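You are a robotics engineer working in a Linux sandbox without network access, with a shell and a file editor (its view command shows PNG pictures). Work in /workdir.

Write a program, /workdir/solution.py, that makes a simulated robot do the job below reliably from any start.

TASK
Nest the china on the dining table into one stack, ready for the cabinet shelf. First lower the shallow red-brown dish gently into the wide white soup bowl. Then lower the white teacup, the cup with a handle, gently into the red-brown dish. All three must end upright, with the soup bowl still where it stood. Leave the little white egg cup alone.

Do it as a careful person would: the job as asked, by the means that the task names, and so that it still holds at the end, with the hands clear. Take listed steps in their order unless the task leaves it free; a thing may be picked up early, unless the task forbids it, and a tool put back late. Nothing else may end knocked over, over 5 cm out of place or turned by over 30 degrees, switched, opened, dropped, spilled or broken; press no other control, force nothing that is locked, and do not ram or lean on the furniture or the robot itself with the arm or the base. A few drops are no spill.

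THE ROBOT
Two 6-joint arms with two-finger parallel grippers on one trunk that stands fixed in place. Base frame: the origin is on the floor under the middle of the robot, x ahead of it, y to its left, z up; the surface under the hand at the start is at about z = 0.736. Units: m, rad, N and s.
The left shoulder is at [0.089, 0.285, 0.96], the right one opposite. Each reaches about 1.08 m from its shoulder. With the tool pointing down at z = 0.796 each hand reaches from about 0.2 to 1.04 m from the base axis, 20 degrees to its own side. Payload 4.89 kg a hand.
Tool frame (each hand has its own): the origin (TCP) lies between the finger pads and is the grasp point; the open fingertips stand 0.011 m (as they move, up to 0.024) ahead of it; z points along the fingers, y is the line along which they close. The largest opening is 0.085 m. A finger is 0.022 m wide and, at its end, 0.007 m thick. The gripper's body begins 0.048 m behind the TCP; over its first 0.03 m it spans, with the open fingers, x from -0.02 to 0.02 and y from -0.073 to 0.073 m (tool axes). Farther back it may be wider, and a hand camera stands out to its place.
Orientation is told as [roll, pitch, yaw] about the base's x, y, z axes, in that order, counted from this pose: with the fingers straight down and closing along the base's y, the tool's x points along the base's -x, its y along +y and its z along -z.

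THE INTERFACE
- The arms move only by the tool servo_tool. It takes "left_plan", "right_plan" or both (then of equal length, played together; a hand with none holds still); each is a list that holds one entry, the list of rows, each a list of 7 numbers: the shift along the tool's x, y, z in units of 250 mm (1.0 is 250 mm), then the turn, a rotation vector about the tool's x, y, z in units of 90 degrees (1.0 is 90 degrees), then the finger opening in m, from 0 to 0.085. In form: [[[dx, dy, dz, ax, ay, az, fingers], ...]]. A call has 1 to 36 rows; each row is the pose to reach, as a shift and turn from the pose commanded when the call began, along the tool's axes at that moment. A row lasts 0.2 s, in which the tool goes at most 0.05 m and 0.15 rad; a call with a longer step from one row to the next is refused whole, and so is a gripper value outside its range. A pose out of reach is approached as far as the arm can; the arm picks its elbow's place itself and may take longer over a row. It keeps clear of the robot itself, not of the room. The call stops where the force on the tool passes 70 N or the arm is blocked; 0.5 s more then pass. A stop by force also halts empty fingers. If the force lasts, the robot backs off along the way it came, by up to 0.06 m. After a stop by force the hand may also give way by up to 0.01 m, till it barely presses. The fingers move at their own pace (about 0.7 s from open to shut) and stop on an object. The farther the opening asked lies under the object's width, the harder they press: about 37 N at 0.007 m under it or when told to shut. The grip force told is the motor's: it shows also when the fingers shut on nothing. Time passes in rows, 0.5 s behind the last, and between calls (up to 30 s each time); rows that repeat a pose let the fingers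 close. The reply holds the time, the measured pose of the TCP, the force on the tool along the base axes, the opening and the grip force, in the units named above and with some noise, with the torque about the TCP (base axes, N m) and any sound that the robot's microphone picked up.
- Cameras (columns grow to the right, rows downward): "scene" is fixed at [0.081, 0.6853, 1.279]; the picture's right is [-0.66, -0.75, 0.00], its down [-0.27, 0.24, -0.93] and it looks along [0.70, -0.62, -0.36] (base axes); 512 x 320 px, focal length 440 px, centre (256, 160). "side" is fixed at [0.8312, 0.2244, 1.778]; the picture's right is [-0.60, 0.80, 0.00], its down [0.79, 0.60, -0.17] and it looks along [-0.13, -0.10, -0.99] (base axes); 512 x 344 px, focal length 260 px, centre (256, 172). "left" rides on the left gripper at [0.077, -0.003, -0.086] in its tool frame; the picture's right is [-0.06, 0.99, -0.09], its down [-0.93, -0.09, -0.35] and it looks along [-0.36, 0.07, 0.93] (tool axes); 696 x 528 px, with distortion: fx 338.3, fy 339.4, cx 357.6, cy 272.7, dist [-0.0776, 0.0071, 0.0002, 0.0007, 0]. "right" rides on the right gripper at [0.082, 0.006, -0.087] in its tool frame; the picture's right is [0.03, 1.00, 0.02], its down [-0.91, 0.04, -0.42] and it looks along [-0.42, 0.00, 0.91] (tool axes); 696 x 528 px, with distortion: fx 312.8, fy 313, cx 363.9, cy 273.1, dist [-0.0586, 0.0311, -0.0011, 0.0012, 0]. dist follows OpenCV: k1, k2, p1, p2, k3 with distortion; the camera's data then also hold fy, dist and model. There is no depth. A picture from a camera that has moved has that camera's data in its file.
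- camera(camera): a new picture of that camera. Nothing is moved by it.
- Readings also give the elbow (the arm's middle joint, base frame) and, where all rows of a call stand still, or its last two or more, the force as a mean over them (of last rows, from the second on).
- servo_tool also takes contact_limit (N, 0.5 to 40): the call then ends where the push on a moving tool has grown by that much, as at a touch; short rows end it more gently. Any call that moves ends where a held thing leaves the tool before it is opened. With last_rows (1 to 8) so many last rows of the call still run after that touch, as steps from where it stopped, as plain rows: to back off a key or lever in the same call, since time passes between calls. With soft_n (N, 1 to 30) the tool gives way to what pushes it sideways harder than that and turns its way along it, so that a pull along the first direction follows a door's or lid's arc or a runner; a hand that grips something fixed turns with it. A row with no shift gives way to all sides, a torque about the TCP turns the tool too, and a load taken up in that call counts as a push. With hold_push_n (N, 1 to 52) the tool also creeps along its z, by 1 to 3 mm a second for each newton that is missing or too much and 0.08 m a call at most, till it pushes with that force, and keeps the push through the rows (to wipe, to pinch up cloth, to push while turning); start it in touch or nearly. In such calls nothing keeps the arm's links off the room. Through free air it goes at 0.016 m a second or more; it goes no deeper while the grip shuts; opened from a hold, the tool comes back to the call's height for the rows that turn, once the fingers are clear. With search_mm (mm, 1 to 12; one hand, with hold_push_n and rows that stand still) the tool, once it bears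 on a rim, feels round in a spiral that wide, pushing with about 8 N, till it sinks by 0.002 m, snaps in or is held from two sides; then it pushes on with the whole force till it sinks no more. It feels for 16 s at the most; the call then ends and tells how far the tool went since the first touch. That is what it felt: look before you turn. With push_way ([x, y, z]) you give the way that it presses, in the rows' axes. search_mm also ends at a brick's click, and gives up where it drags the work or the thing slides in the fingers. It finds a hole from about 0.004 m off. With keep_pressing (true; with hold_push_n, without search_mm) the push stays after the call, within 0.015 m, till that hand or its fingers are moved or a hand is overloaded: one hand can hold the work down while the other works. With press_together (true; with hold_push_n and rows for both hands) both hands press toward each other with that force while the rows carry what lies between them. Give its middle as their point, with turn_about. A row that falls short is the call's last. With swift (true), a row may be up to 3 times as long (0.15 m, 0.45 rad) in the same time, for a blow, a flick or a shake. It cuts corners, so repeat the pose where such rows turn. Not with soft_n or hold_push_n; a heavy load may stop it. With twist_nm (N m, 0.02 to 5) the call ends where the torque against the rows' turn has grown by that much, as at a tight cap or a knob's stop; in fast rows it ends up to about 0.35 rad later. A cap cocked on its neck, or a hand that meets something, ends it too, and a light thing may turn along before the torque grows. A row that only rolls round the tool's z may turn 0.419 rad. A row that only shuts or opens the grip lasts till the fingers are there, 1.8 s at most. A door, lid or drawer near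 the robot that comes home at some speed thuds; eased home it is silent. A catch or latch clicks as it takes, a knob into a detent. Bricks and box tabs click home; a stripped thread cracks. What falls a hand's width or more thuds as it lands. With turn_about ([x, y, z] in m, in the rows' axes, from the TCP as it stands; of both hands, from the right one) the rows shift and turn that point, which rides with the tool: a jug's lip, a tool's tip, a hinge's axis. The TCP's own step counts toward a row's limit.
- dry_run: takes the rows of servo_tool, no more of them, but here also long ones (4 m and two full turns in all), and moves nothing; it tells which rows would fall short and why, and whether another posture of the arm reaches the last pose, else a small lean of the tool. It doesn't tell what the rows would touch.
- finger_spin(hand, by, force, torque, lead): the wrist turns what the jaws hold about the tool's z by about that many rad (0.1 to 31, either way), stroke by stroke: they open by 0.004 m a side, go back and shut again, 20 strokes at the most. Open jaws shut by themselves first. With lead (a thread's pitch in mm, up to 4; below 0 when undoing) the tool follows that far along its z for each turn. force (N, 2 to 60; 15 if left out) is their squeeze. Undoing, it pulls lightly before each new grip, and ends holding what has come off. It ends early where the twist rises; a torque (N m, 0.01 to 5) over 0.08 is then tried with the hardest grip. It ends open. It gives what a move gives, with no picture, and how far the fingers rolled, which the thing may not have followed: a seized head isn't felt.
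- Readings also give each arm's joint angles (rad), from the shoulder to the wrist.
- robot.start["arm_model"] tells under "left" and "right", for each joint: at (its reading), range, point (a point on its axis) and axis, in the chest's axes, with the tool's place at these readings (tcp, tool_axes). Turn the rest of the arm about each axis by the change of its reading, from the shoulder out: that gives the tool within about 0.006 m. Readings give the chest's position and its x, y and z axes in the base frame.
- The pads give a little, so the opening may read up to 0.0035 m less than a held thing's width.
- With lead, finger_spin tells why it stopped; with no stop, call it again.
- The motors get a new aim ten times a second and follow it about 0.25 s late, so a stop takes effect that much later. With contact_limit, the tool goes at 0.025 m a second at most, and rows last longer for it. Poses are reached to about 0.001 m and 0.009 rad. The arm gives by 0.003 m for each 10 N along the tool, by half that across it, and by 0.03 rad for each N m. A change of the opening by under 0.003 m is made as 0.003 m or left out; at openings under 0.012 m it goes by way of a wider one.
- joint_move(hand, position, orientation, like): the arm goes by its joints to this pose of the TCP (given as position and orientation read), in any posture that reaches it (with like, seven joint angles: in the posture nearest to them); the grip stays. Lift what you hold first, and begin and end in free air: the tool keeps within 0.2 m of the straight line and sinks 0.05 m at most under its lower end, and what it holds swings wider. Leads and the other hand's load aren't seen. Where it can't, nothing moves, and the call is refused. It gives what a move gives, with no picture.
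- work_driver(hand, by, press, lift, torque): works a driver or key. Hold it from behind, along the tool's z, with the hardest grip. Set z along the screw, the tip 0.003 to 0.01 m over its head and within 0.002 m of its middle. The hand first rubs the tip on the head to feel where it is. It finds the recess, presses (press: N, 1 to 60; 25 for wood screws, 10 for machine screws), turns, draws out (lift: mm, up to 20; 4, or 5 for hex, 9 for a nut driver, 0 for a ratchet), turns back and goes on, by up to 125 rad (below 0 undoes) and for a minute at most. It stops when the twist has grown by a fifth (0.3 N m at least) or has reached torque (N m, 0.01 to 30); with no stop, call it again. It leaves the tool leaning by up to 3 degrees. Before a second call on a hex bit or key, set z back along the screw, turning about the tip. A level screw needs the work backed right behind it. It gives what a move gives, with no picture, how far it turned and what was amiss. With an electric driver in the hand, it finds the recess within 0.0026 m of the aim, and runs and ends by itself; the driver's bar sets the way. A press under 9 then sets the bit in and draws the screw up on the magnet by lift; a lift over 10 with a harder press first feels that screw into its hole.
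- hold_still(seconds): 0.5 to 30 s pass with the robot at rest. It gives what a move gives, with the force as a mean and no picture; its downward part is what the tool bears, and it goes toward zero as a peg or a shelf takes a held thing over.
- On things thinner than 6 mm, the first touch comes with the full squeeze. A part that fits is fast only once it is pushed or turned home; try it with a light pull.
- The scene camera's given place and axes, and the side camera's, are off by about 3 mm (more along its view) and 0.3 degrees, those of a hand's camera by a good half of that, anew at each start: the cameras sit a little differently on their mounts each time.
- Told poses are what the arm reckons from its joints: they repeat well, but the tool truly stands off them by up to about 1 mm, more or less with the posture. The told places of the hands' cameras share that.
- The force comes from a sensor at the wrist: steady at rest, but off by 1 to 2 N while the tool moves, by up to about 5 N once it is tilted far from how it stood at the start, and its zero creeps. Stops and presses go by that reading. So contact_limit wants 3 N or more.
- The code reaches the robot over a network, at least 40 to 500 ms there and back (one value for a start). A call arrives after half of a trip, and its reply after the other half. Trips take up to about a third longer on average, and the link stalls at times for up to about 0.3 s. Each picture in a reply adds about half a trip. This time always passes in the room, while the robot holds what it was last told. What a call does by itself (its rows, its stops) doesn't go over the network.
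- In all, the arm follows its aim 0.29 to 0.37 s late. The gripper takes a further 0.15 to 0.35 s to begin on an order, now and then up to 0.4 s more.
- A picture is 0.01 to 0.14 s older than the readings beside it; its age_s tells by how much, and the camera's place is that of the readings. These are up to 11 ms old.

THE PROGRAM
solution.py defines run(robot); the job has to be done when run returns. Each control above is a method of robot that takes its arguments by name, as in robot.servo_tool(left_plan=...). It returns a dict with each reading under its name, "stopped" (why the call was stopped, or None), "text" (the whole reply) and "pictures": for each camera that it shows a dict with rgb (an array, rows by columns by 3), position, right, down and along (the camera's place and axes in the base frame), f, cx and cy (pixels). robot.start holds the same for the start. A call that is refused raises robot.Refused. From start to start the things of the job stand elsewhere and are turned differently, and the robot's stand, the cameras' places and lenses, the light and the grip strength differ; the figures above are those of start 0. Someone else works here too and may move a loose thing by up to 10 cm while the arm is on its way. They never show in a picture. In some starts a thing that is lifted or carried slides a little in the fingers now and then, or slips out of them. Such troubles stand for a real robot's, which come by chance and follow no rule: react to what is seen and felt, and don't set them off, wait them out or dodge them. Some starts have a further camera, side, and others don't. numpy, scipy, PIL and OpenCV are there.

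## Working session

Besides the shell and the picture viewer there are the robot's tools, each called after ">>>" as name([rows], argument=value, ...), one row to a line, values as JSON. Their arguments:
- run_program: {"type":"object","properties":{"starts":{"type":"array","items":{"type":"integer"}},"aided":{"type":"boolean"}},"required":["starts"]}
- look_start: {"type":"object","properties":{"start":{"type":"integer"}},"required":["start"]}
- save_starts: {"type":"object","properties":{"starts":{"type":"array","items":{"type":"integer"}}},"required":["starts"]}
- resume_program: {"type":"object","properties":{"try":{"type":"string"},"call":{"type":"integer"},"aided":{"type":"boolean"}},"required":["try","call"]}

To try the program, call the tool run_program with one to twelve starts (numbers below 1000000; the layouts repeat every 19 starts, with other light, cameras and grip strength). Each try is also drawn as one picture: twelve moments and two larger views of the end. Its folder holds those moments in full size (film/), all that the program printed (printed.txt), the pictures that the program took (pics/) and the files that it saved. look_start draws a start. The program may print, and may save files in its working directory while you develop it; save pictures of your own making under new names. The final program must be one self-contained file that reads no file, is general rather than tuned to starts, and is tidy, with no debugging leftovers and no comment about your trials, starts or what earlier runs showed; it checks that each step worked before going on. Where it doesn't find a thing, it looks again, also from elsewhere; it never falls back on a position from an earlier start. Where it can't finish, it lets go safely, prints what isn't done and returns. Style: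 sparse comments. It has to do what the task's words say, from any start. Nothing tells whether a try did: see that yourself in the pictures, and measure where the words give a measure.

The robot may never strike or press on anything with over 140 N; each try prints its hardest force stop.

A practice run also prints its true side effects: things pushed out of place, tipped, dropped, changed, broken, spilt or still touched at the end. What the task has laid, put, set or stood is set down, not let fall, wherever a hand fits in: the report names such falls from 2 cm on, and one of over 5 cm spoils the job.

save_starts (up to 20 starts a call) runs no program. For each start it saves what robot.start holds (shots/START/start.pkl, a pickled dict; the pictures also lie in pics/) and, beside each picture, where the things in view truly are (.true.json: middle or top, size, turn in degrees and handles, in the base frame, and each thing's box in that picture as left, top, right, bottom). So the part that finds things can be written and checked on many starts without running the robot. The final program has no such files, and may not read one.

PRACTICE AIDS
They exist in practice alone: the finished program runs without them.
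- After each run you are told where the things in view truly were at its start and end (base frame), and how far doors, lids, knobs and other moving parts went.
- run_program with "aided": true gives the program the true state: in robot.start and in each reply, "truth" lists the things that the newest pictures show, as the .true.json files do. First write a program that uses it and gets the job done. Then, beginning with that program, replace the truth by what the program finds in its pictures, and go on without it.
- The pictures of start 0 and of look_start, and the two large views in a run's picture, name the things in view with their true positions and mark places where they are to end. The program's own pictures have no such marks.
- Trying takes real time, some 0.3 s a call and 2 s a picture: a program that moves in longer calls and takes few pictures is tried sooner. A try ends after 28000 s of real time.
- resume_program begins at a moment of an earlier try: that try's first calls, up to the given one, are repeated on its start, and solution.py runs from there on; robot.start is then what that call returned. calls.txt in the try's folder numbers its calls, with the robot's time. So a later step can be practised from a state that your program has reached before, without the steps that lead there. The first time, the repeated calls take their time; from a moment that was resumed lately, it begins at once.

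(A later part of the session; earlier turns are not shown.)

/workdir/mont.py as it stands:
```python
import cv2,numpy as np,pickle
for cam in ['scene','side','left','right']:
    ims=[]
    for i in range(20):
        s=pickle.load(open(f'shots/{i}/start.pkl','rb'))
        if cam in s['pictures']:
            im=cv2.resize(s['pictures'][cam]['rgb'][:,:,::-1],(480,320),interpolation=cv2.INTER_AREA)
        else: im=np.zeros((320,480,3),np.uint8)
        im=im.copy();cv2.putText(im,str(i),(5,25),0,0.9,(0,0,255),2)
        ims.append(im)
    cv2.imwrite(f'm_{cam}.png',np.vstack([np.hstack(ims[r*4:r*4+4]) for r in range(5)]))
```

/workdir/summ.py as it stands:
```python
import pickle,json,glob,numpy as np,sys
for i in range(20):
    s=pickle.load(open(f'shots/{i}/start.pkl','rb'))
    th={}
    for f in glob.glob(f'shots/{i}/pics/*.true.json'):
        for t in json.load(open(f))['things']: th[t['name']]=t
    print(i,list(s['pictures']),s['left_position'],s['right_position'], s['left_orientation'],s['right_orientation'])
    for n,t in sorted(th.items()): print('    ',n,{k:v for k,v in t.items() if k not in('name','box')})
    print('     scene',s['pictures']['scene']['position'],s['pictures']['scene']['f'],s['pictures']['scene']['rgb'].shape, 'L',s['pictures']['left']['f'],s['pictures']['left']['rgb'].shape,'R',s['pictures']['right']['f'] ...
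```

View /workdir/m_scene.png

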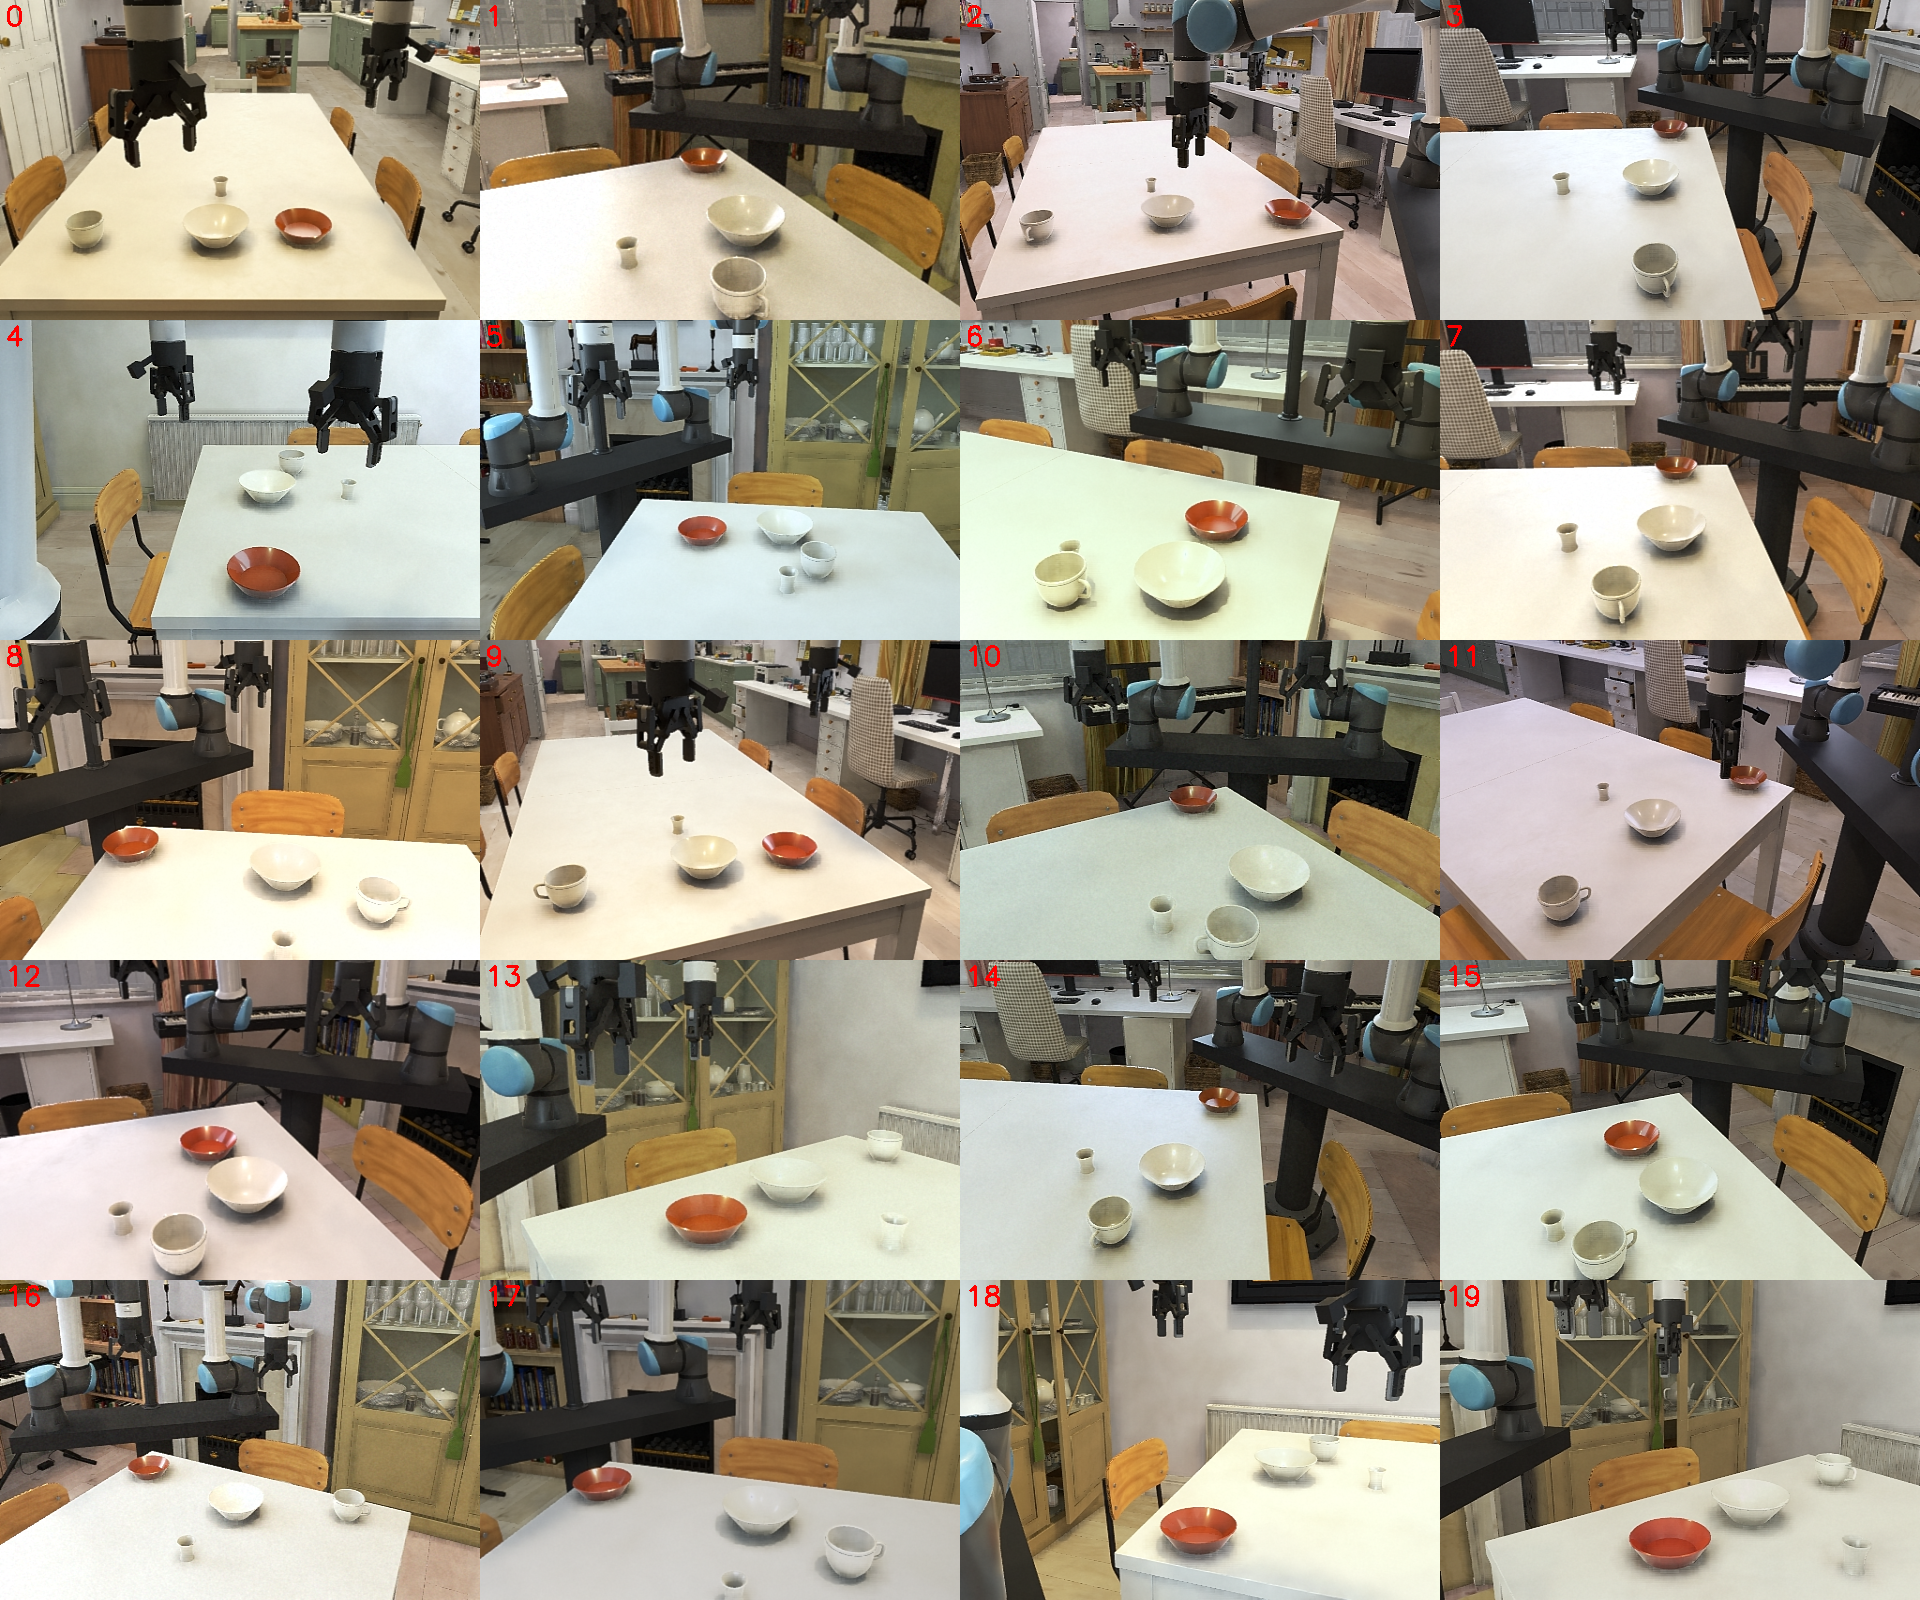

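View /workdir/m_right.png

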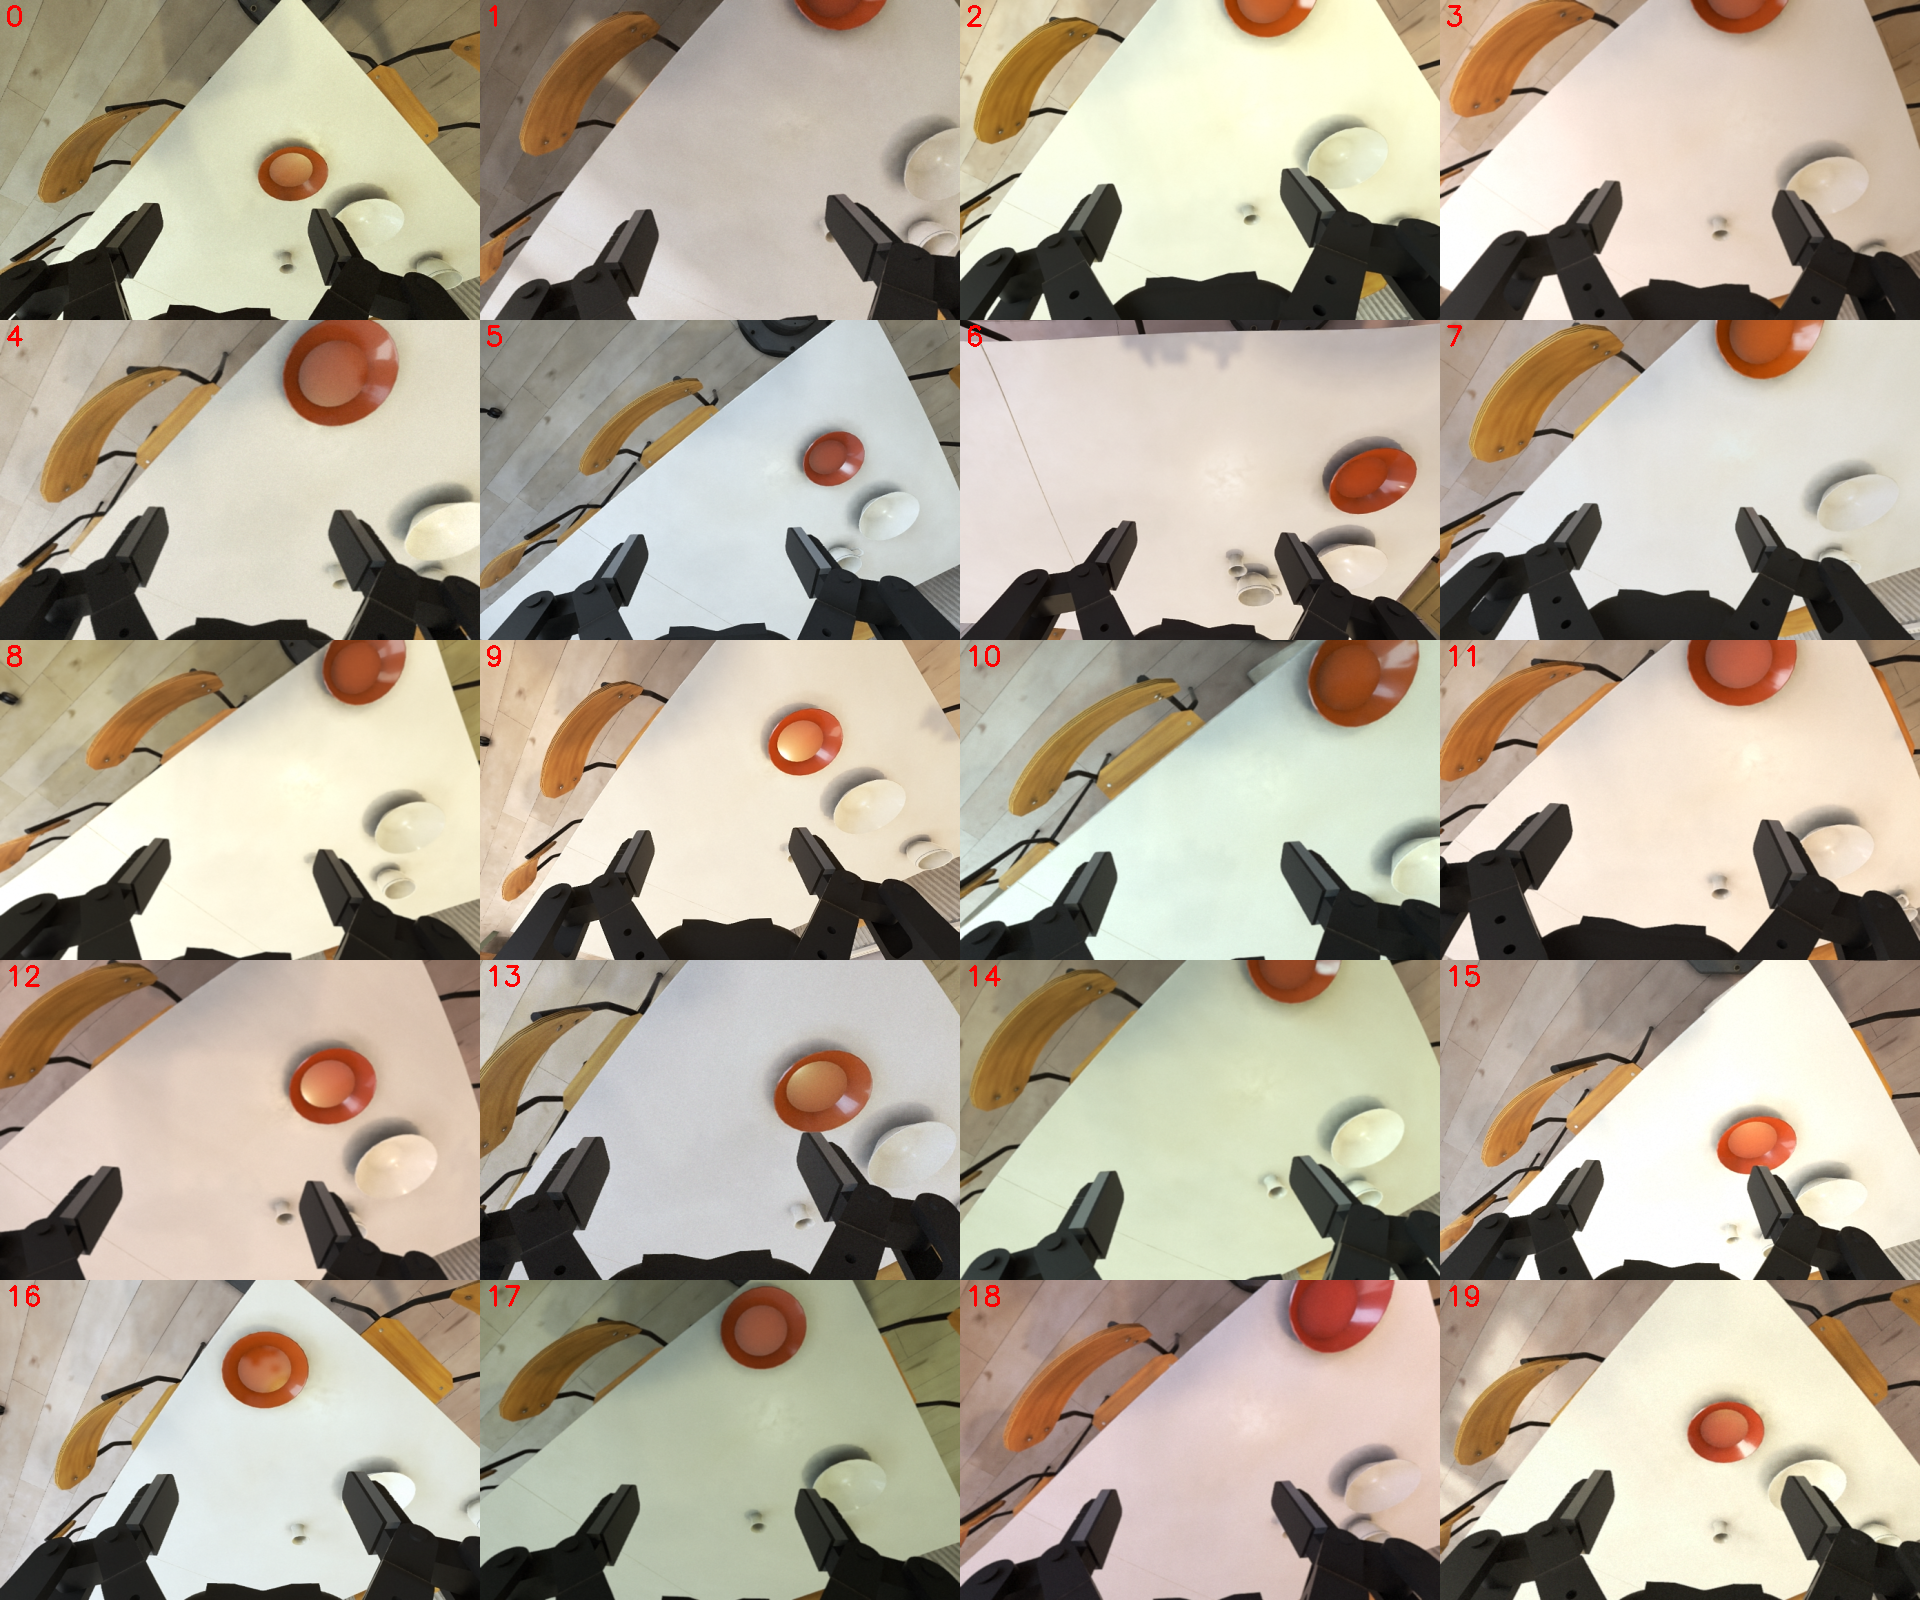

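View /workdir/m_side.png

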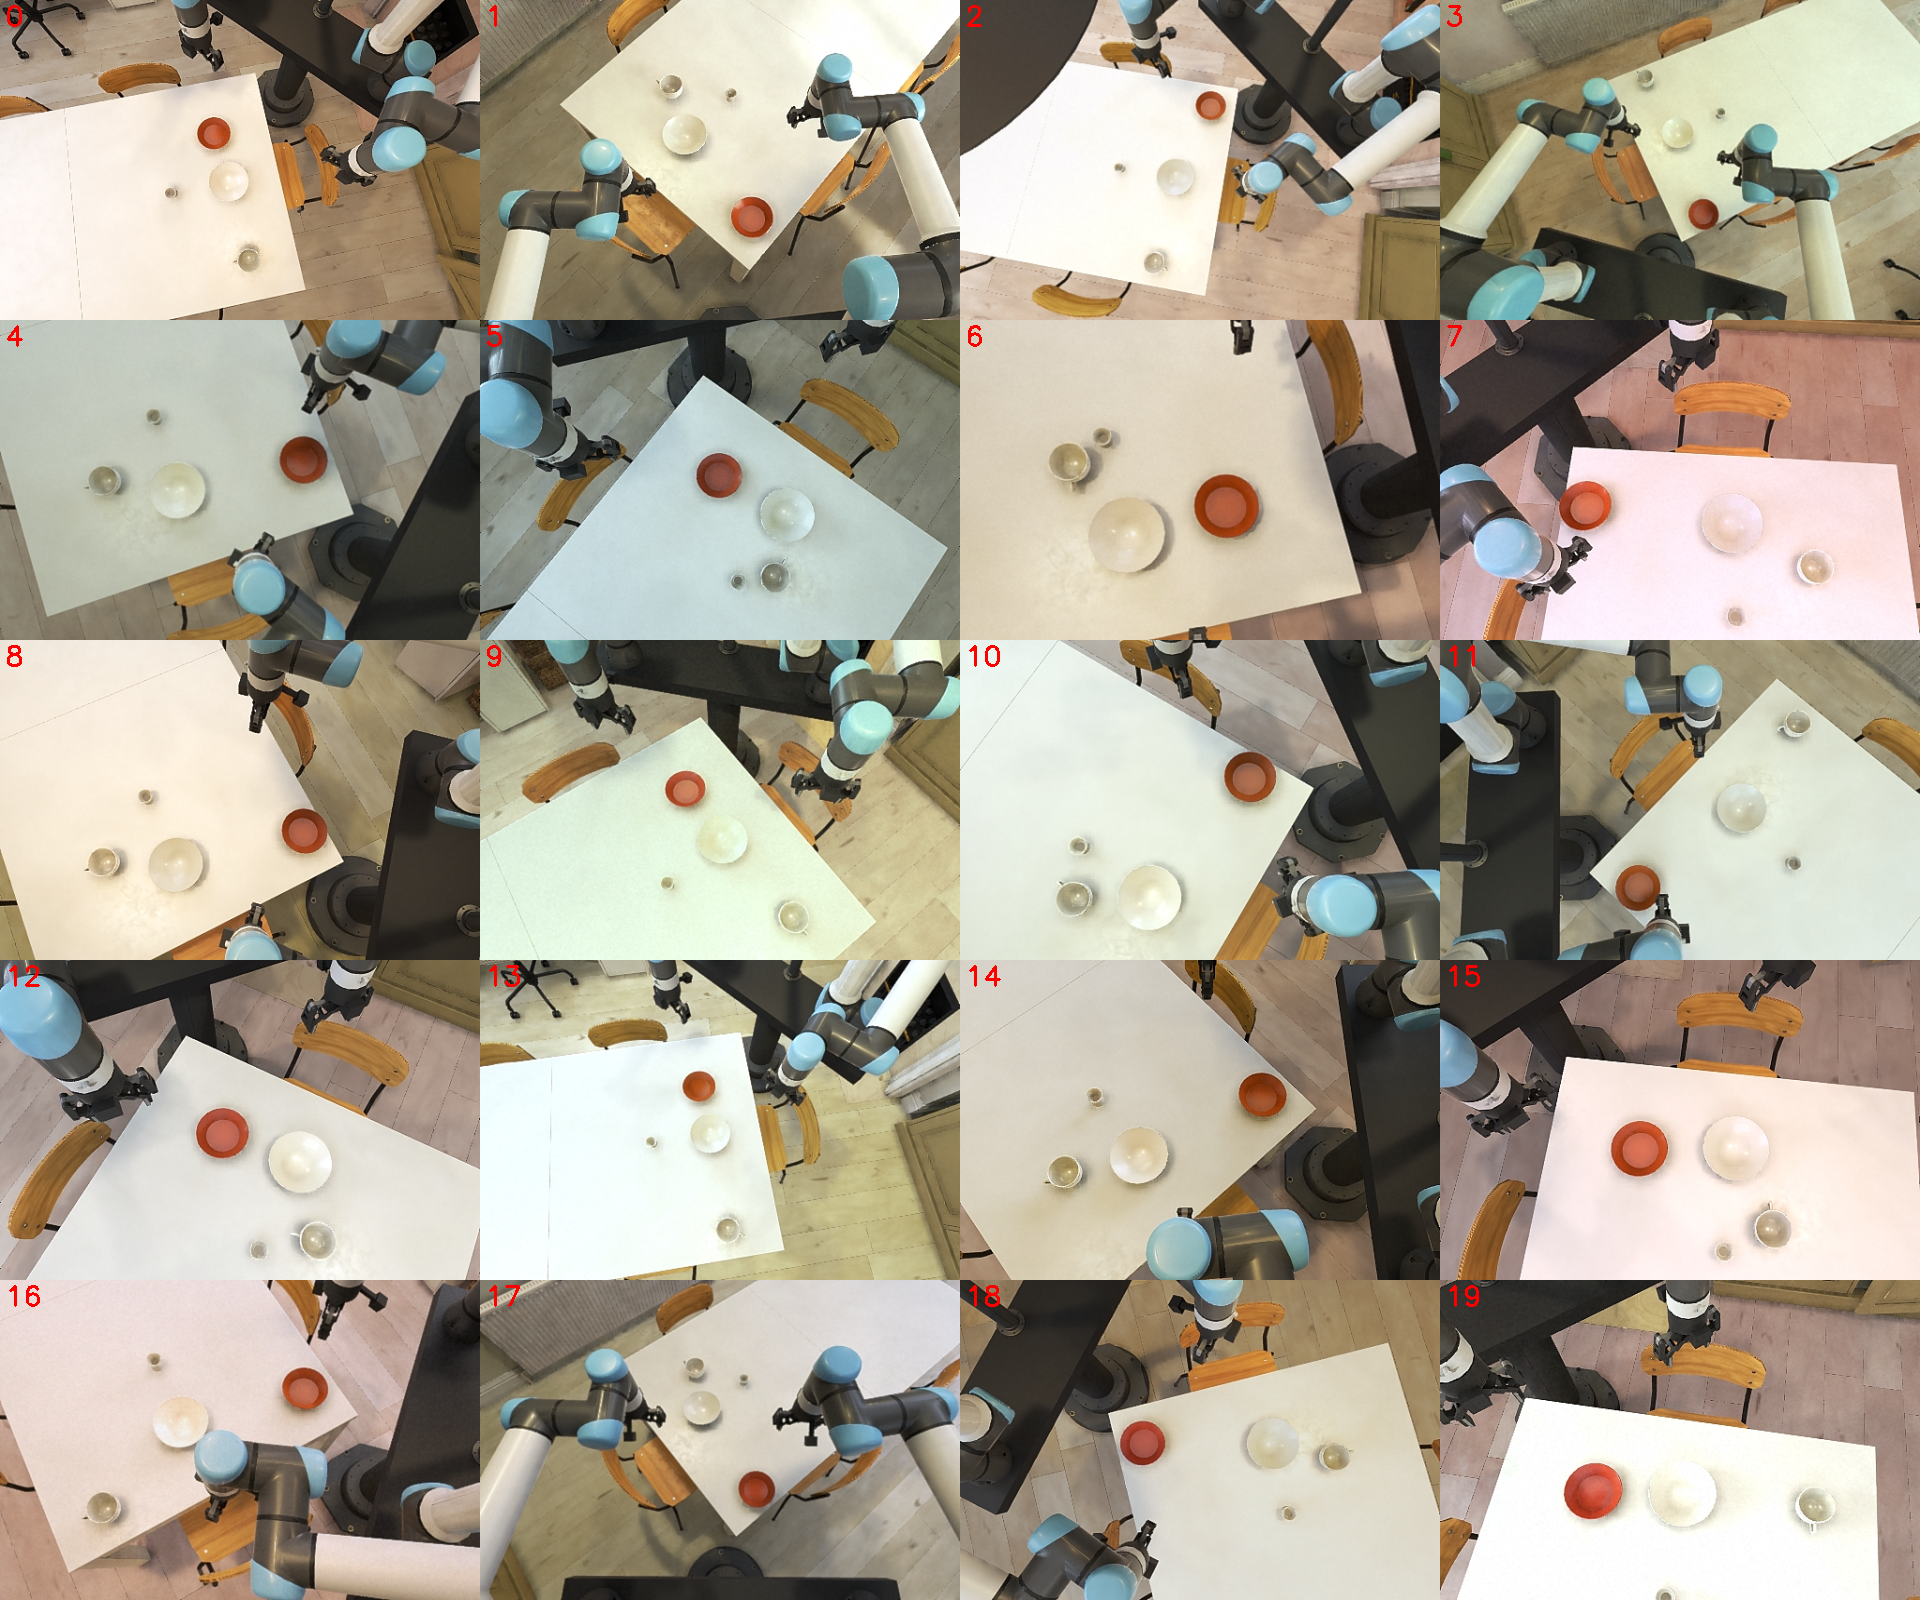

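View /workdir/m_left.png

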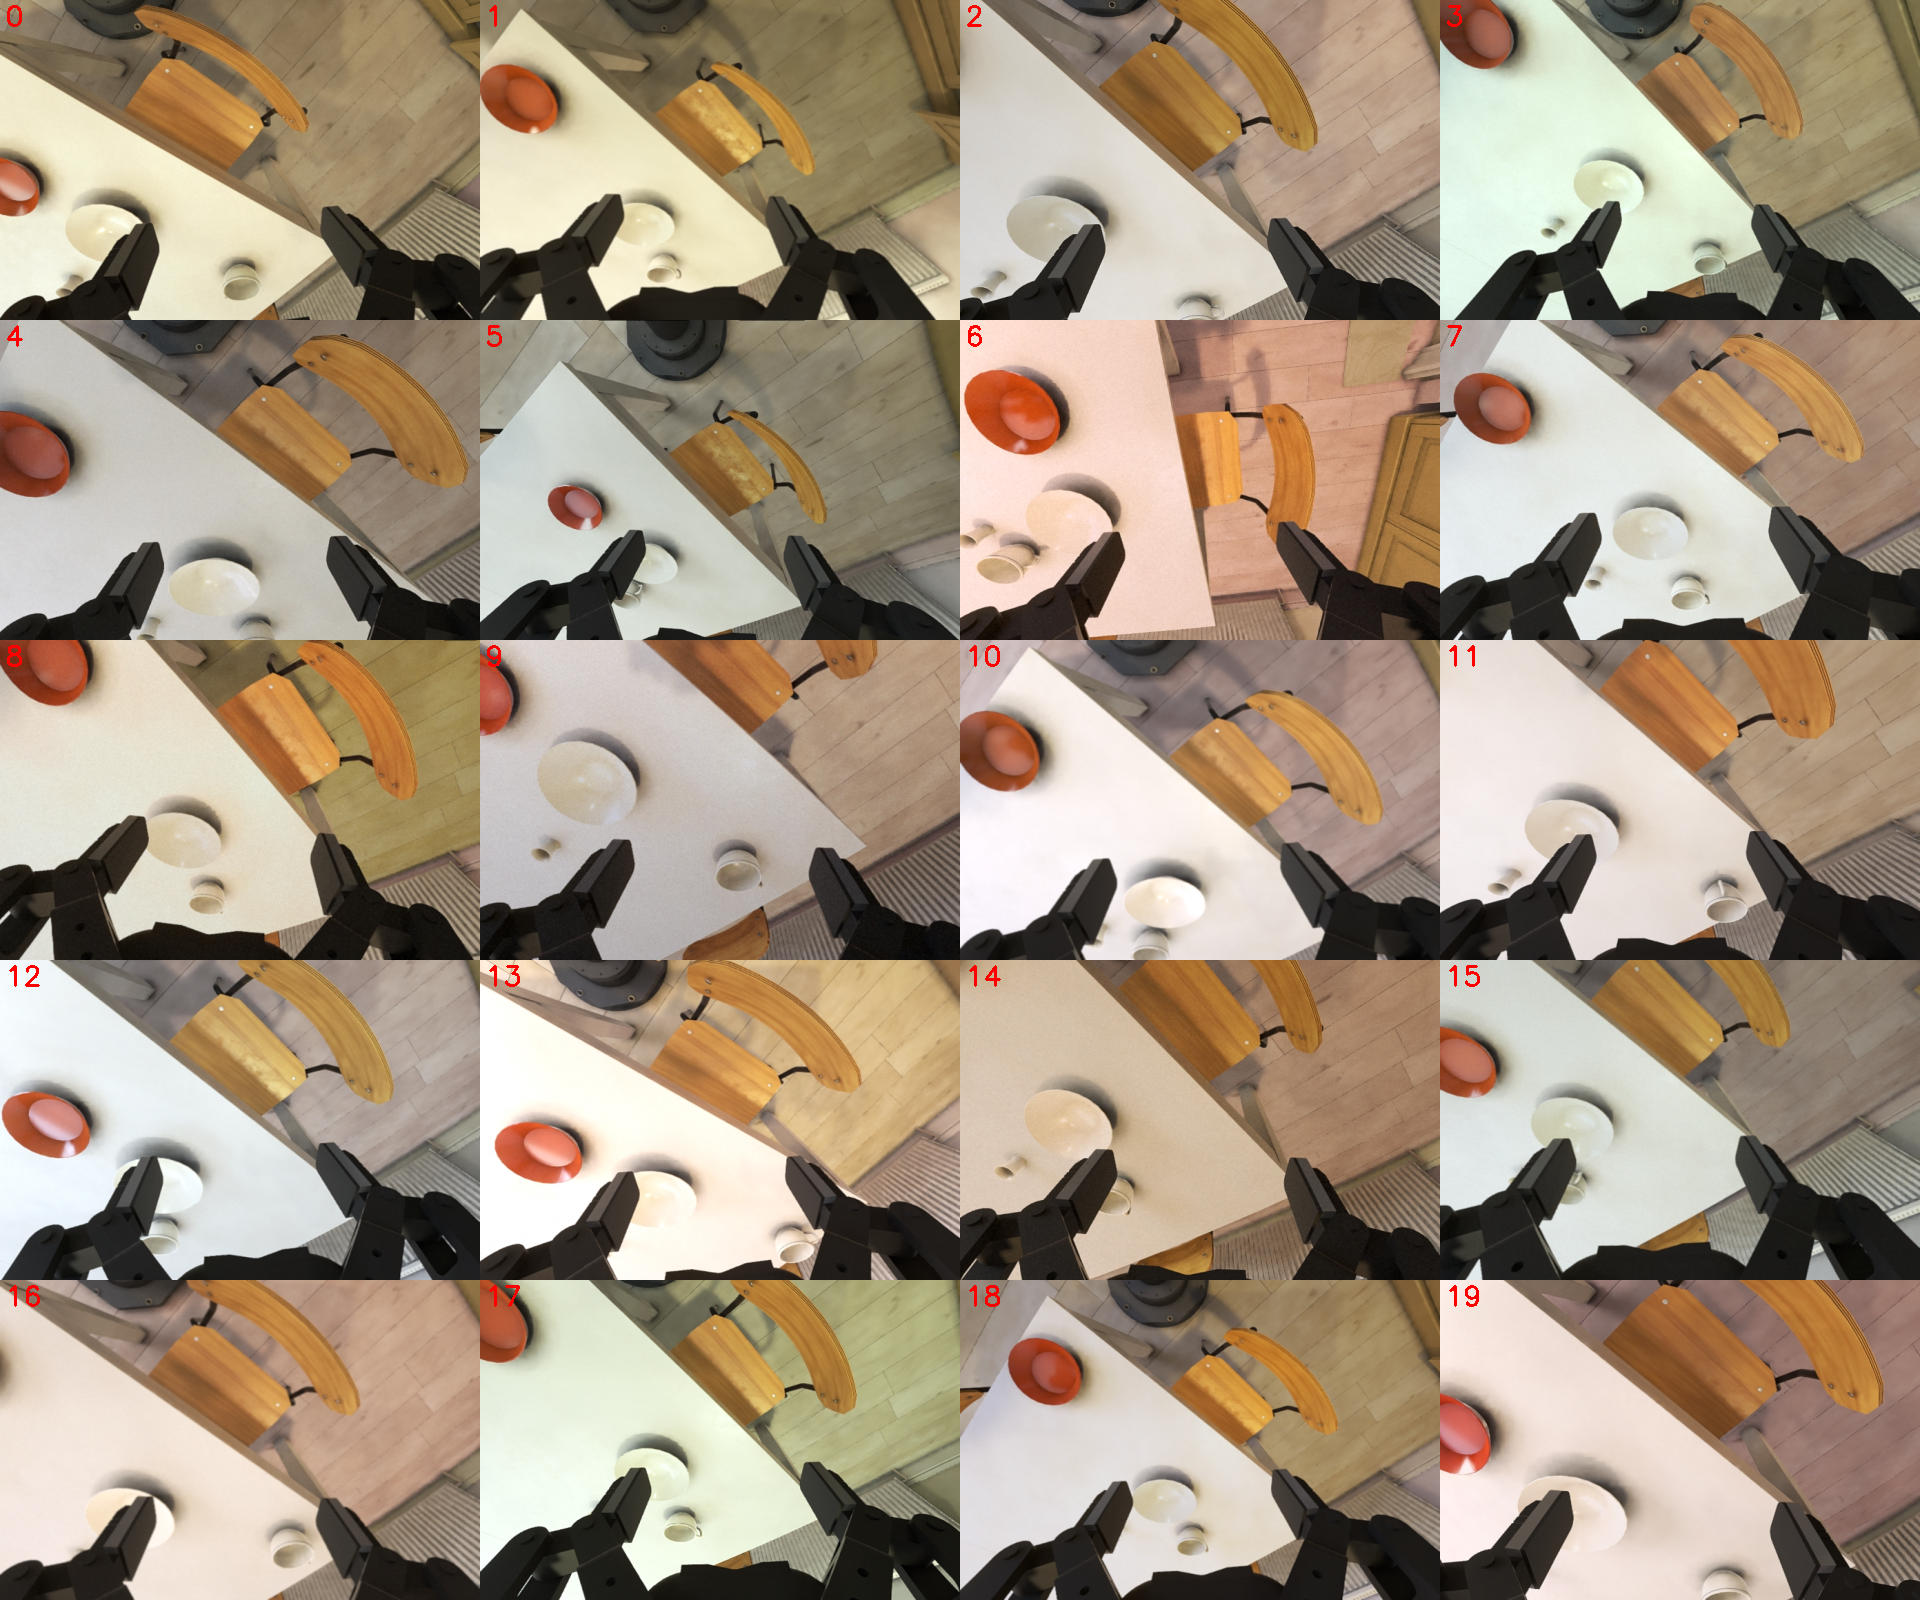

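```bash
mkdir -p /workdir/dev; cd /workdir; mv m_*.png summ.py mont.py dev/; cat > dev/kin.py <<'E'
import numpy as np
from scipy.spatial.transform import Rotation as Rot
DOWN=np.diag([-1.,1,-1])
def rot(v):
    return Rot.from_rotvec(v).as_matrix()
class Kin:
    def __init__(s,start,side):
        m=start['arm_model'][side]
        A=np.array(start['chest axes']).T; o=np.array(start['chest position'])
        idx=[i for i,a in enumerate(m['axis']) if np.linalg.norm(a)>0.5]
        s.idx=idx
        s.q0=np.array(m['at'])[idx]; s.lim=np.array(m['range'])[idx]
        s.ax=np.array(m['axis'])[idx]@A.T; s.ax/=np.linalg.norm(s.ax,axis=1)[:,None]
        s.pt=np.array(m['point'])[idx]@A.T+o
        s.p0=A@np.array(m['tcp'])+o
        s.R0=Rot.from_matrix(A@np.array(m['tool_axes']).T).as_matrix()
    def fk(s,q):
        Rs=Rot.from_rotvec(s.ax*(q-s.q0)[:,None]).as_matrix()
        R=np.eye(3);t=np.zeros(3);axs=[];pts=[]
        for i in range(6):
            axs.append(R@s.ax[i]);pts.append(R@s.pt[i]+t)
            t=t+R@(s.pt[i]-Rs[i]@s.pt[i]);R=R@Rs[i]
        return R@s.p0+t,R@s.R0,np.array(axs),np.array(pts)
    def ik(s,p,R,q,n=40):
        q=q.copy()
        for _ in range(n):
            P,RR,ax,pt=s.fk(q)
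            e=np.r_[p-P,0.25*Rot.from_matrix(R@RR.T).as_rotvec()]
            if np.linalg.norm(e)<3e-4: return q,True
            J=np.vstack([np.cross(ax,P-pt).T,0.25*ax.T])
            dq=J.T@np.linalg.solve(J@J.T+1e-4*np.eye(6),e)
            q=np.clip(q+dq*min(1,0.5/np.abs(dq).max()),s.lim[:,0],s.lim[:,1])
        return q,False
E
cat > dev/truth.py <<'E'
import pickle,json,glob
def load(i):
    s=pickle.load(open(f'/workdir/shots/{i}/start.pkl','rb'))
    th={}
    for f in glob.glob(f'/workdir/shots/{i}/pics/*.true.json'):
        for t in json.load(open(f))['things']:
            if t['name'] not in th or 'centre' in t: th[t['name']]=t
    return s,th
E
cat > dev/reach.py <<'E'
from kin import *; from truth import *
for i in range(19):
    s,th=load(i)
    c=np.array(th['teacup']['centre']);c[2]=th['teacup']['foot_top_z'][1]
    out=[]
    for side in('left','right'):
        k=Kin(s,side); d=c[:2]-k.pt[0][:2]; D=np.linalg.norm(d); a0=np.arctan2(d[1],d[0])
        line=f'{side[0]} D={D:.3f} '
        if D<1.13:
          for az in (-150,-135,-120,-90,-60,60,90,120,135,150):
            a=a0+np.radians(az); n=np.array([np.cos(a),np.sin(a),0]); t=np.cross([0,0,1],n)
            if t[:2]@d<0:t=-t
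            best=None
            for th_ in range(0,71,5):
                z=np.sin(np.radians(th_))*t+np.cos(np.radians(th_))*np.array([0,0,-1])
                y=n if np.cross(n,z)[:2]@d<0 else -n
                R=np.c_[np.cross(y,z),y,z]
                q,ok=k.ik(c+0.042*n+0.0*z,R,k.q0)
                if ok and q[2]>0.25: best=th_;break
            line+=f' {az}:{best}'
        out.append(line)
    print(i,'handle rel',th['teacup']['yaw']);print('   '+'\n   '.join(out))
E
cd dev; time python3 reach.py
```

```text
0 handle rel -40.0
   l D=0.939  -150:0 -135:0 -120:5 -90:10 -60:15 60:15 90:10 120:5 135:0 150:0
   r D=1.233 
1 handle rel 57.0
   l D=1.021  -150:40 -135:30 -120:25 -90:30 -60:None 60:50 90:30 120:25 135:30 150:45
   r D=1.123  -150:None -135:None -120:None -90:None -60:None 60:None 90:None 120:None 135:None 150:None
2 handle rel 112.0
   l D=1.041  -150:None -135:40 -120:35 -90:40 -60:None 60:None 90:40 120:35 135:40 150:None
   r D=1.272 
3 handle rel 62.0
   l D=0.982  -150:15 -135:15 -120:15 -90:20 -60:30 60:30 90:20 120:15 135:15 150:15
   r D=1.239 
4 handle rel 47.0
   l D=0.962  -150:5 -135:10 -120:10 -90:15 -60:25 60:20 90:15 120:10 135:10 150:5
   r D=1.141 
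5 handle rel 131.0
   l D=1.043  -150:None -135:40 -120:35 -90:40 -60:None 60:None 90:40 120:35 135:45 150:None
   r D=1.019  -150:40 -135:30 -120:25 -90:30 -60:45 60:None 90:30 120:25 135:30 150:35
6 handle rel 89.0
   l D=1.031  -150:45 -135:35 -120:30 -90:35 -60:None 60:None 90:35 120:30 135:35 150:None
   r D=0.955  -150:5 -135:5 -120:5 -90:10 -60:20 60:20 90:10 120:5 135:5 150:5
7 handle rel 58.0
   l D=0.997  -150:25 -135:20 -120:20 -90:25 -60:35 60:35 90:25 120:20 135:20 150:25
   r D=1.143 
8 handle rel 36.0
   l D=0.980  -150:15 -135:15 -120:15 -90:20 -60:30 60:30 90:20 120:15 135:15 150:15
   r D=1.090  -150:None -135:None -120:None -90:None -60:None 60:None 90:None 120:None 135:None 150:None
9 handle rel 51.0
   l D=0.895  -150:0 -135:0 -120:0 -90:0 -60:5 60:0 90:0 120:0 135:0 150:0
   r D=1.227 
10 handle rel -62.0
   l D=1.061  -150:None -135:55 -120:45 -90:50 -60:None 60:None 90:50 120:50 135:None 150:None
   r D=1.051  -150:None -135:None -120:40 -90:40 -60:None 60:None 90:40 120:40 135:45 150:None
11 handle rel -170.0
   l D=0.922  -150:0 -135:0 -120:0 -90:5 -60:10 60:10 90:5 120:0 135:0 150:0
   r D=1.220 
12 handle rel -127.0
   l D=1.029  -150:45 -135:30 -120:30 -90:35 -60:None 60:None 90:35 120:30 135:35 150:None
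   r D=1.041  -150:None -135:45 -120:35 -90:40 -60:None 60:None 90:40 120:35 135:40 150:None
13 handle rel 113.0
   l D=0.930  -150:0 -135:0 -120:0 -90:5 -60:10 60:10 90:5 120:0 135:0 150:0
   r D=1.327 
14 handle rel 26.0
   l D=0.991  -150:20 -135:20 -120:15 -90:20 -60:35 60:30 90:20 120:20 135:20 150:20
   r D=1.114  -150:None -135:None -120:None -90:None -60:None 60:None 90:None 120:None 135:None 150:None
15 handle rel 143.0
   l D=0.995  -150:25 -135:20 -120:20 -90:20 -60:35 60:35 90:20 120:20 135:20 150:25
   r D=1.102  -150:None -135:None -120:None -90:None -60:None 60:None 90:None 120:None 135:None 150:None
16 handle rel 47.0
   l D=0.826  -150:0 -135:0 -120:0 -90:0 -60:0 60:0 90:0 120:0 135:0 150:0
   r D=1.270 
17 handle rel 57.0
   l D=1.007  -150:30 -135:25 -120:20 -90:25 -60:40 60:40 90:25 120:20 135:25 150:30
   r D=1.136 
18 handle rel 44.0
   l D=1.020  -150:40 -135:30 -120:25 -90:30 -60:None 60:45 90:30 120:25 135:30 150:45
   r D=1.088  -150:None -135:None -120:None -90:None -60:None 60:None 90:None 120:None 135:None 150:None
real	0m10.333s
user	0m10.288s
sys	0m0.108s
```

```bash
cd /workdir; cat > dev/lib0.py <<'E'
import numpy as np, cv2, pickle
from scipy.spatial.transform import Rotation as Rot
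DOWN=np.diag([-1.,1,-1]); UP=np.array([0,0,1.])
def rot(v): return Rot.from_rotvec(v).as_matrix()
def rotvec(R): return Rot.from_matrix(R).as_rotvec()
def unit(v): return np.asarray(v,float)/np.linalg.norm(v)
class Bot:
    def __init__(s,robot):
        s.robot=robot; s.now=robot.start; s.grip={'left':.085,'right':.085}; s.mount={}
        for h in('left','right'):
            p,R=s.pose(h); c=robot.start['pictures'][h]
            s.mount[h]=(R.T@(c['position']-p),R.T@np.c_[c['right'],c['down'],c['along']])
    def pose(s,h):
        return np.array(s.now[h+'_position']),Rot.from_euler('xyz',s.now[h+'_orientation']).as_matrix()@DOWN
    def move(s,h,way,grip=None,step=.04,turn=.12,hold=0,**kw):
        if grip is not None: s.grip[h]=grip
        p,R=s.pose(h); path=[]
        for q,Q in way:
            w=rotvec(R.T@Q); n=int(max(1,np.ceil(np.linalg.norm(q-p)/step),np.ceil(np.linalg.norm(w)/turn)))
            path+=[(p+(q-p)*i/n,R@rot(w*i/n)) for i in range(1,n+1)]; p,R=q,Q
        path+=[(p,R)]*hold
        for i in range(0,len(path),36):
            p,R=s.pose(h)
            rows=[[*map(float,R.T@(q-p)/.25),*map(float,rotvec(R.T@Q)/(np.pi/2)),s.grip[h]] for q,Q in path[i:i+36]]
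            s.now=s.robot.servo_tool(**{h+'_plan':[rows]},**kw)
            if s.now['stopped']: break
        return s.now['stopped']
    def view(s,h,T,az,el,d,row=-0.3):
        # camera at distance d from T, looking toward azimuth az, el from vertical
        f=np.array([np.cos(az),np.sin(az),0]); ray=np.sin(el)*f-np.cos(el)*UP
        a=el-row; along=np.sin(a)*f-np.cos(a)*UP; right=np.cross(UP,f); C=np.c_[right,np.cross(along,right),along]
        m,M=s.mount[h]; R=C@M.T
        return T-d*ray-R@m,R
def truth(r):
    return {t['name']:t for t in r['truth']}
E
cat > dev/e1.py <<'E'
def run(robot):
    b=Bot(robot); print(robot.start['truth'])
    bowl=np.array([0.794,0.139,0.77]);dish=np.array([0.667,-0.042,0.76]);cup=np.array([0.998,0.38,0.77])
    first=True
    for h,T,az,el,d in [('right',dish,0.2,0.0,.25),('right',dish,0.2,.7,.25),('right',dish,0.0,1.2,.25),('right',bowl,1.2,.3,.3),('right',dish,0.0,0.3,.4),('left',bowl,-.5,0.1,.27),('left',bowl,-.5,.7,.27),('left',cup,0,0.5,.22),('left',cup,0.,1.2,.22),('left',cup,0.6,.8,.25)]:
        p,R=b.view(h,T,az,el,d); print(h,p)
        p0,R0=b.pose(h); z=max(p0[2],p[2],.92)
        st=b.move(h,[(np.r_[p0[:2],z],R0),(np.r_[p[:2],z],R),(p,R)])
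        print(st,list(b.now['pictures']),b.now['time_s'],b.pose(h)[0]-p,rotvec(b.pose(h)[1]@R.T))
        if first: print(b.now['text']);print(list(b.now))
        r=robot.camera(camera=h)
        if first: print(r['text']);print(list(r),list(r['pictures']))
        first=False
    r=robot.dry_run(left_plan=[[[0,0,2,0,0,0,.08]]]); print(r)
E
cat dev/lib0.py dev/e1.py > solution.py
```

```text
(no output)
```

>>> run_program(starts=[0], aided=true)

```text
start 0: the program ran to its end; ended at 34 s after 21 calls; force stops 0; side effects: none; picture: runs/002_start0/film.png
truly, at the start (base frame, m): tapas dish middle [0.667, -0.042, 0.753], turned 40.0 degrees; soup bowl top [0.794, 0.139, 0.741], turned 55.0 degrees; teacup middle [0.998, 0.38, 0.767], turned -40.0 degrees; terracotta dish top [0.667, -0.042, 0.741], turned 40.0 degrees
truly, at the end (base frame, m): tapas dish middle [0.667, -0.042, 0.753], turned 40.0 degrees; soup bowl top [0.794, 0.139, 0.741], turned 55.0 degrees; teacup middle [0.998, 0.38, 0.767], turned -40.0 degrees; terracotta dish top [0.667, -0.042, 0.741], turned 40.0 degrees; soup bowl middle [0.794, 0.139, 0.762], turned 55.0 degrees; egg cup middle [0.974, -0.021, 0.759], turned 34.0 degrees
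s', 'right_elbow', "right joints allow a turn about the tool's z of", 'chest position', 'chest axes', 'truth', 'pictures']
taken
['stopped', 'text', 'taken', 'truth', 'pictures'] ['right']
right [ 0.62546417 -0.05729471  0.92176866]
None [] 6.4 [-2.64174814e-04  9.47105152e-05 -8.68664005e-04] [-0.00486205 -0.00317224 -0.00281985]
right [ 0.55105284 -0.04873794  0.88099219]
None [] 9.4 [0.00024716 0.00053794 0.00160781] [ 0.00103646  0.00284629 -0.00318279]
right [0.80315226 0.14394628 0.98380131]
None [] 14.5 [-0.00695226 -0.00334628 -0.00170131] [ 0.01012085 -0.01939521 -0.01881675]
right [ 0.64537449 -0.04873794  1.06933496]
None [] 16.2 [ 0.14982551  0.18833794 -0.07753496] [-0.00181385 -0.03244018  1.18032464]
left [0.83989654 0.11351096 0.95499967]
None [] 19.5 [-0.05819654  0.06468904  0.12210033] [ 0.00529351 -0.01671445  0.0497649 ]
left [0.7401784  0.16798723 0.95232947]
None [] 21.9 [0.0391216  0.01031277 0.12587053] [0.23008905 0.46278897 0.07306667]
left [0.99828297 0.37963524 0.91696057]
None [] 26.2 [-0.00458297  0.00076476  0.00103943] [0.02138609 0.00656826 0.0125755 ]
left [0.90354183 0.37963524 0.88258394]
None [] 29.4 [-0.00104183  0.00016476  0.00101606] [-0.00197085 -0.00478684  0.00377512]
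left [0.94482311 0.34317778 0.93138162]
None [] 32.8 [ 0.00057689  0.00032222 -0.00128162] [-0.00132825  0.00724513 -0.00299669]
{'stopped': None, 'text': 'left hand would fall short: row 1 (row 1: joint 3 at its end (1 is at the shoulder); short by 0.243 m and 0.0 rad; no clear posture reaches the last pose from here)', 'left hand would fall short': 'row 1 (row 1: joint 3 at its end (1 is at the shoulder); short by 0.243 m and 0.0 rad; no clear posture reaches the last pose from here)', 'truth': [{'name': 'tapas dish', 'centre': [0.667, -0.042, 0.753], 'size': [0.144, 0.144, 0.034], 'yaw': 40.0, 'tilt': 0, 'foot_top_z': [0.736, 0.77]}, {'name': 'soup bowl', 'top': [0.794, 0.139, 0.741], 'size': [0.064, 0.064], 'yaw': 55.0}, {'name': 'teacup', 'centre': [0.998, 0.38, 0.767], 'size': [0.112, 0.088, 0.062], 'yaw': -40.0, 'tilt': 0, 'foot_top_z': [0.736, 0.798]}, {'name': 'terracotta dish', 'top': [0.667, -0.042, 0.741], 'size': [0.076, 0.076], 'yaw': 40.0}, {'name': 'soup bowl', 'centre': [0.794, 0.139, 0.762], 'size': [0.164, 0.164, 0.052], 'yaw': 55.0, 'tilt': 0, 'foot_top_z': [0.736, 0.788]}, {'name': 'egg cup', 'centre': [0.974, -0.021, 0.759], 'size': [0.047, 0.047, 0.047], 'yaw': 34.0, 'tilt': 0, 'foot_top_z': [0.736, 0.782]}], 'pictures': {}}
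```

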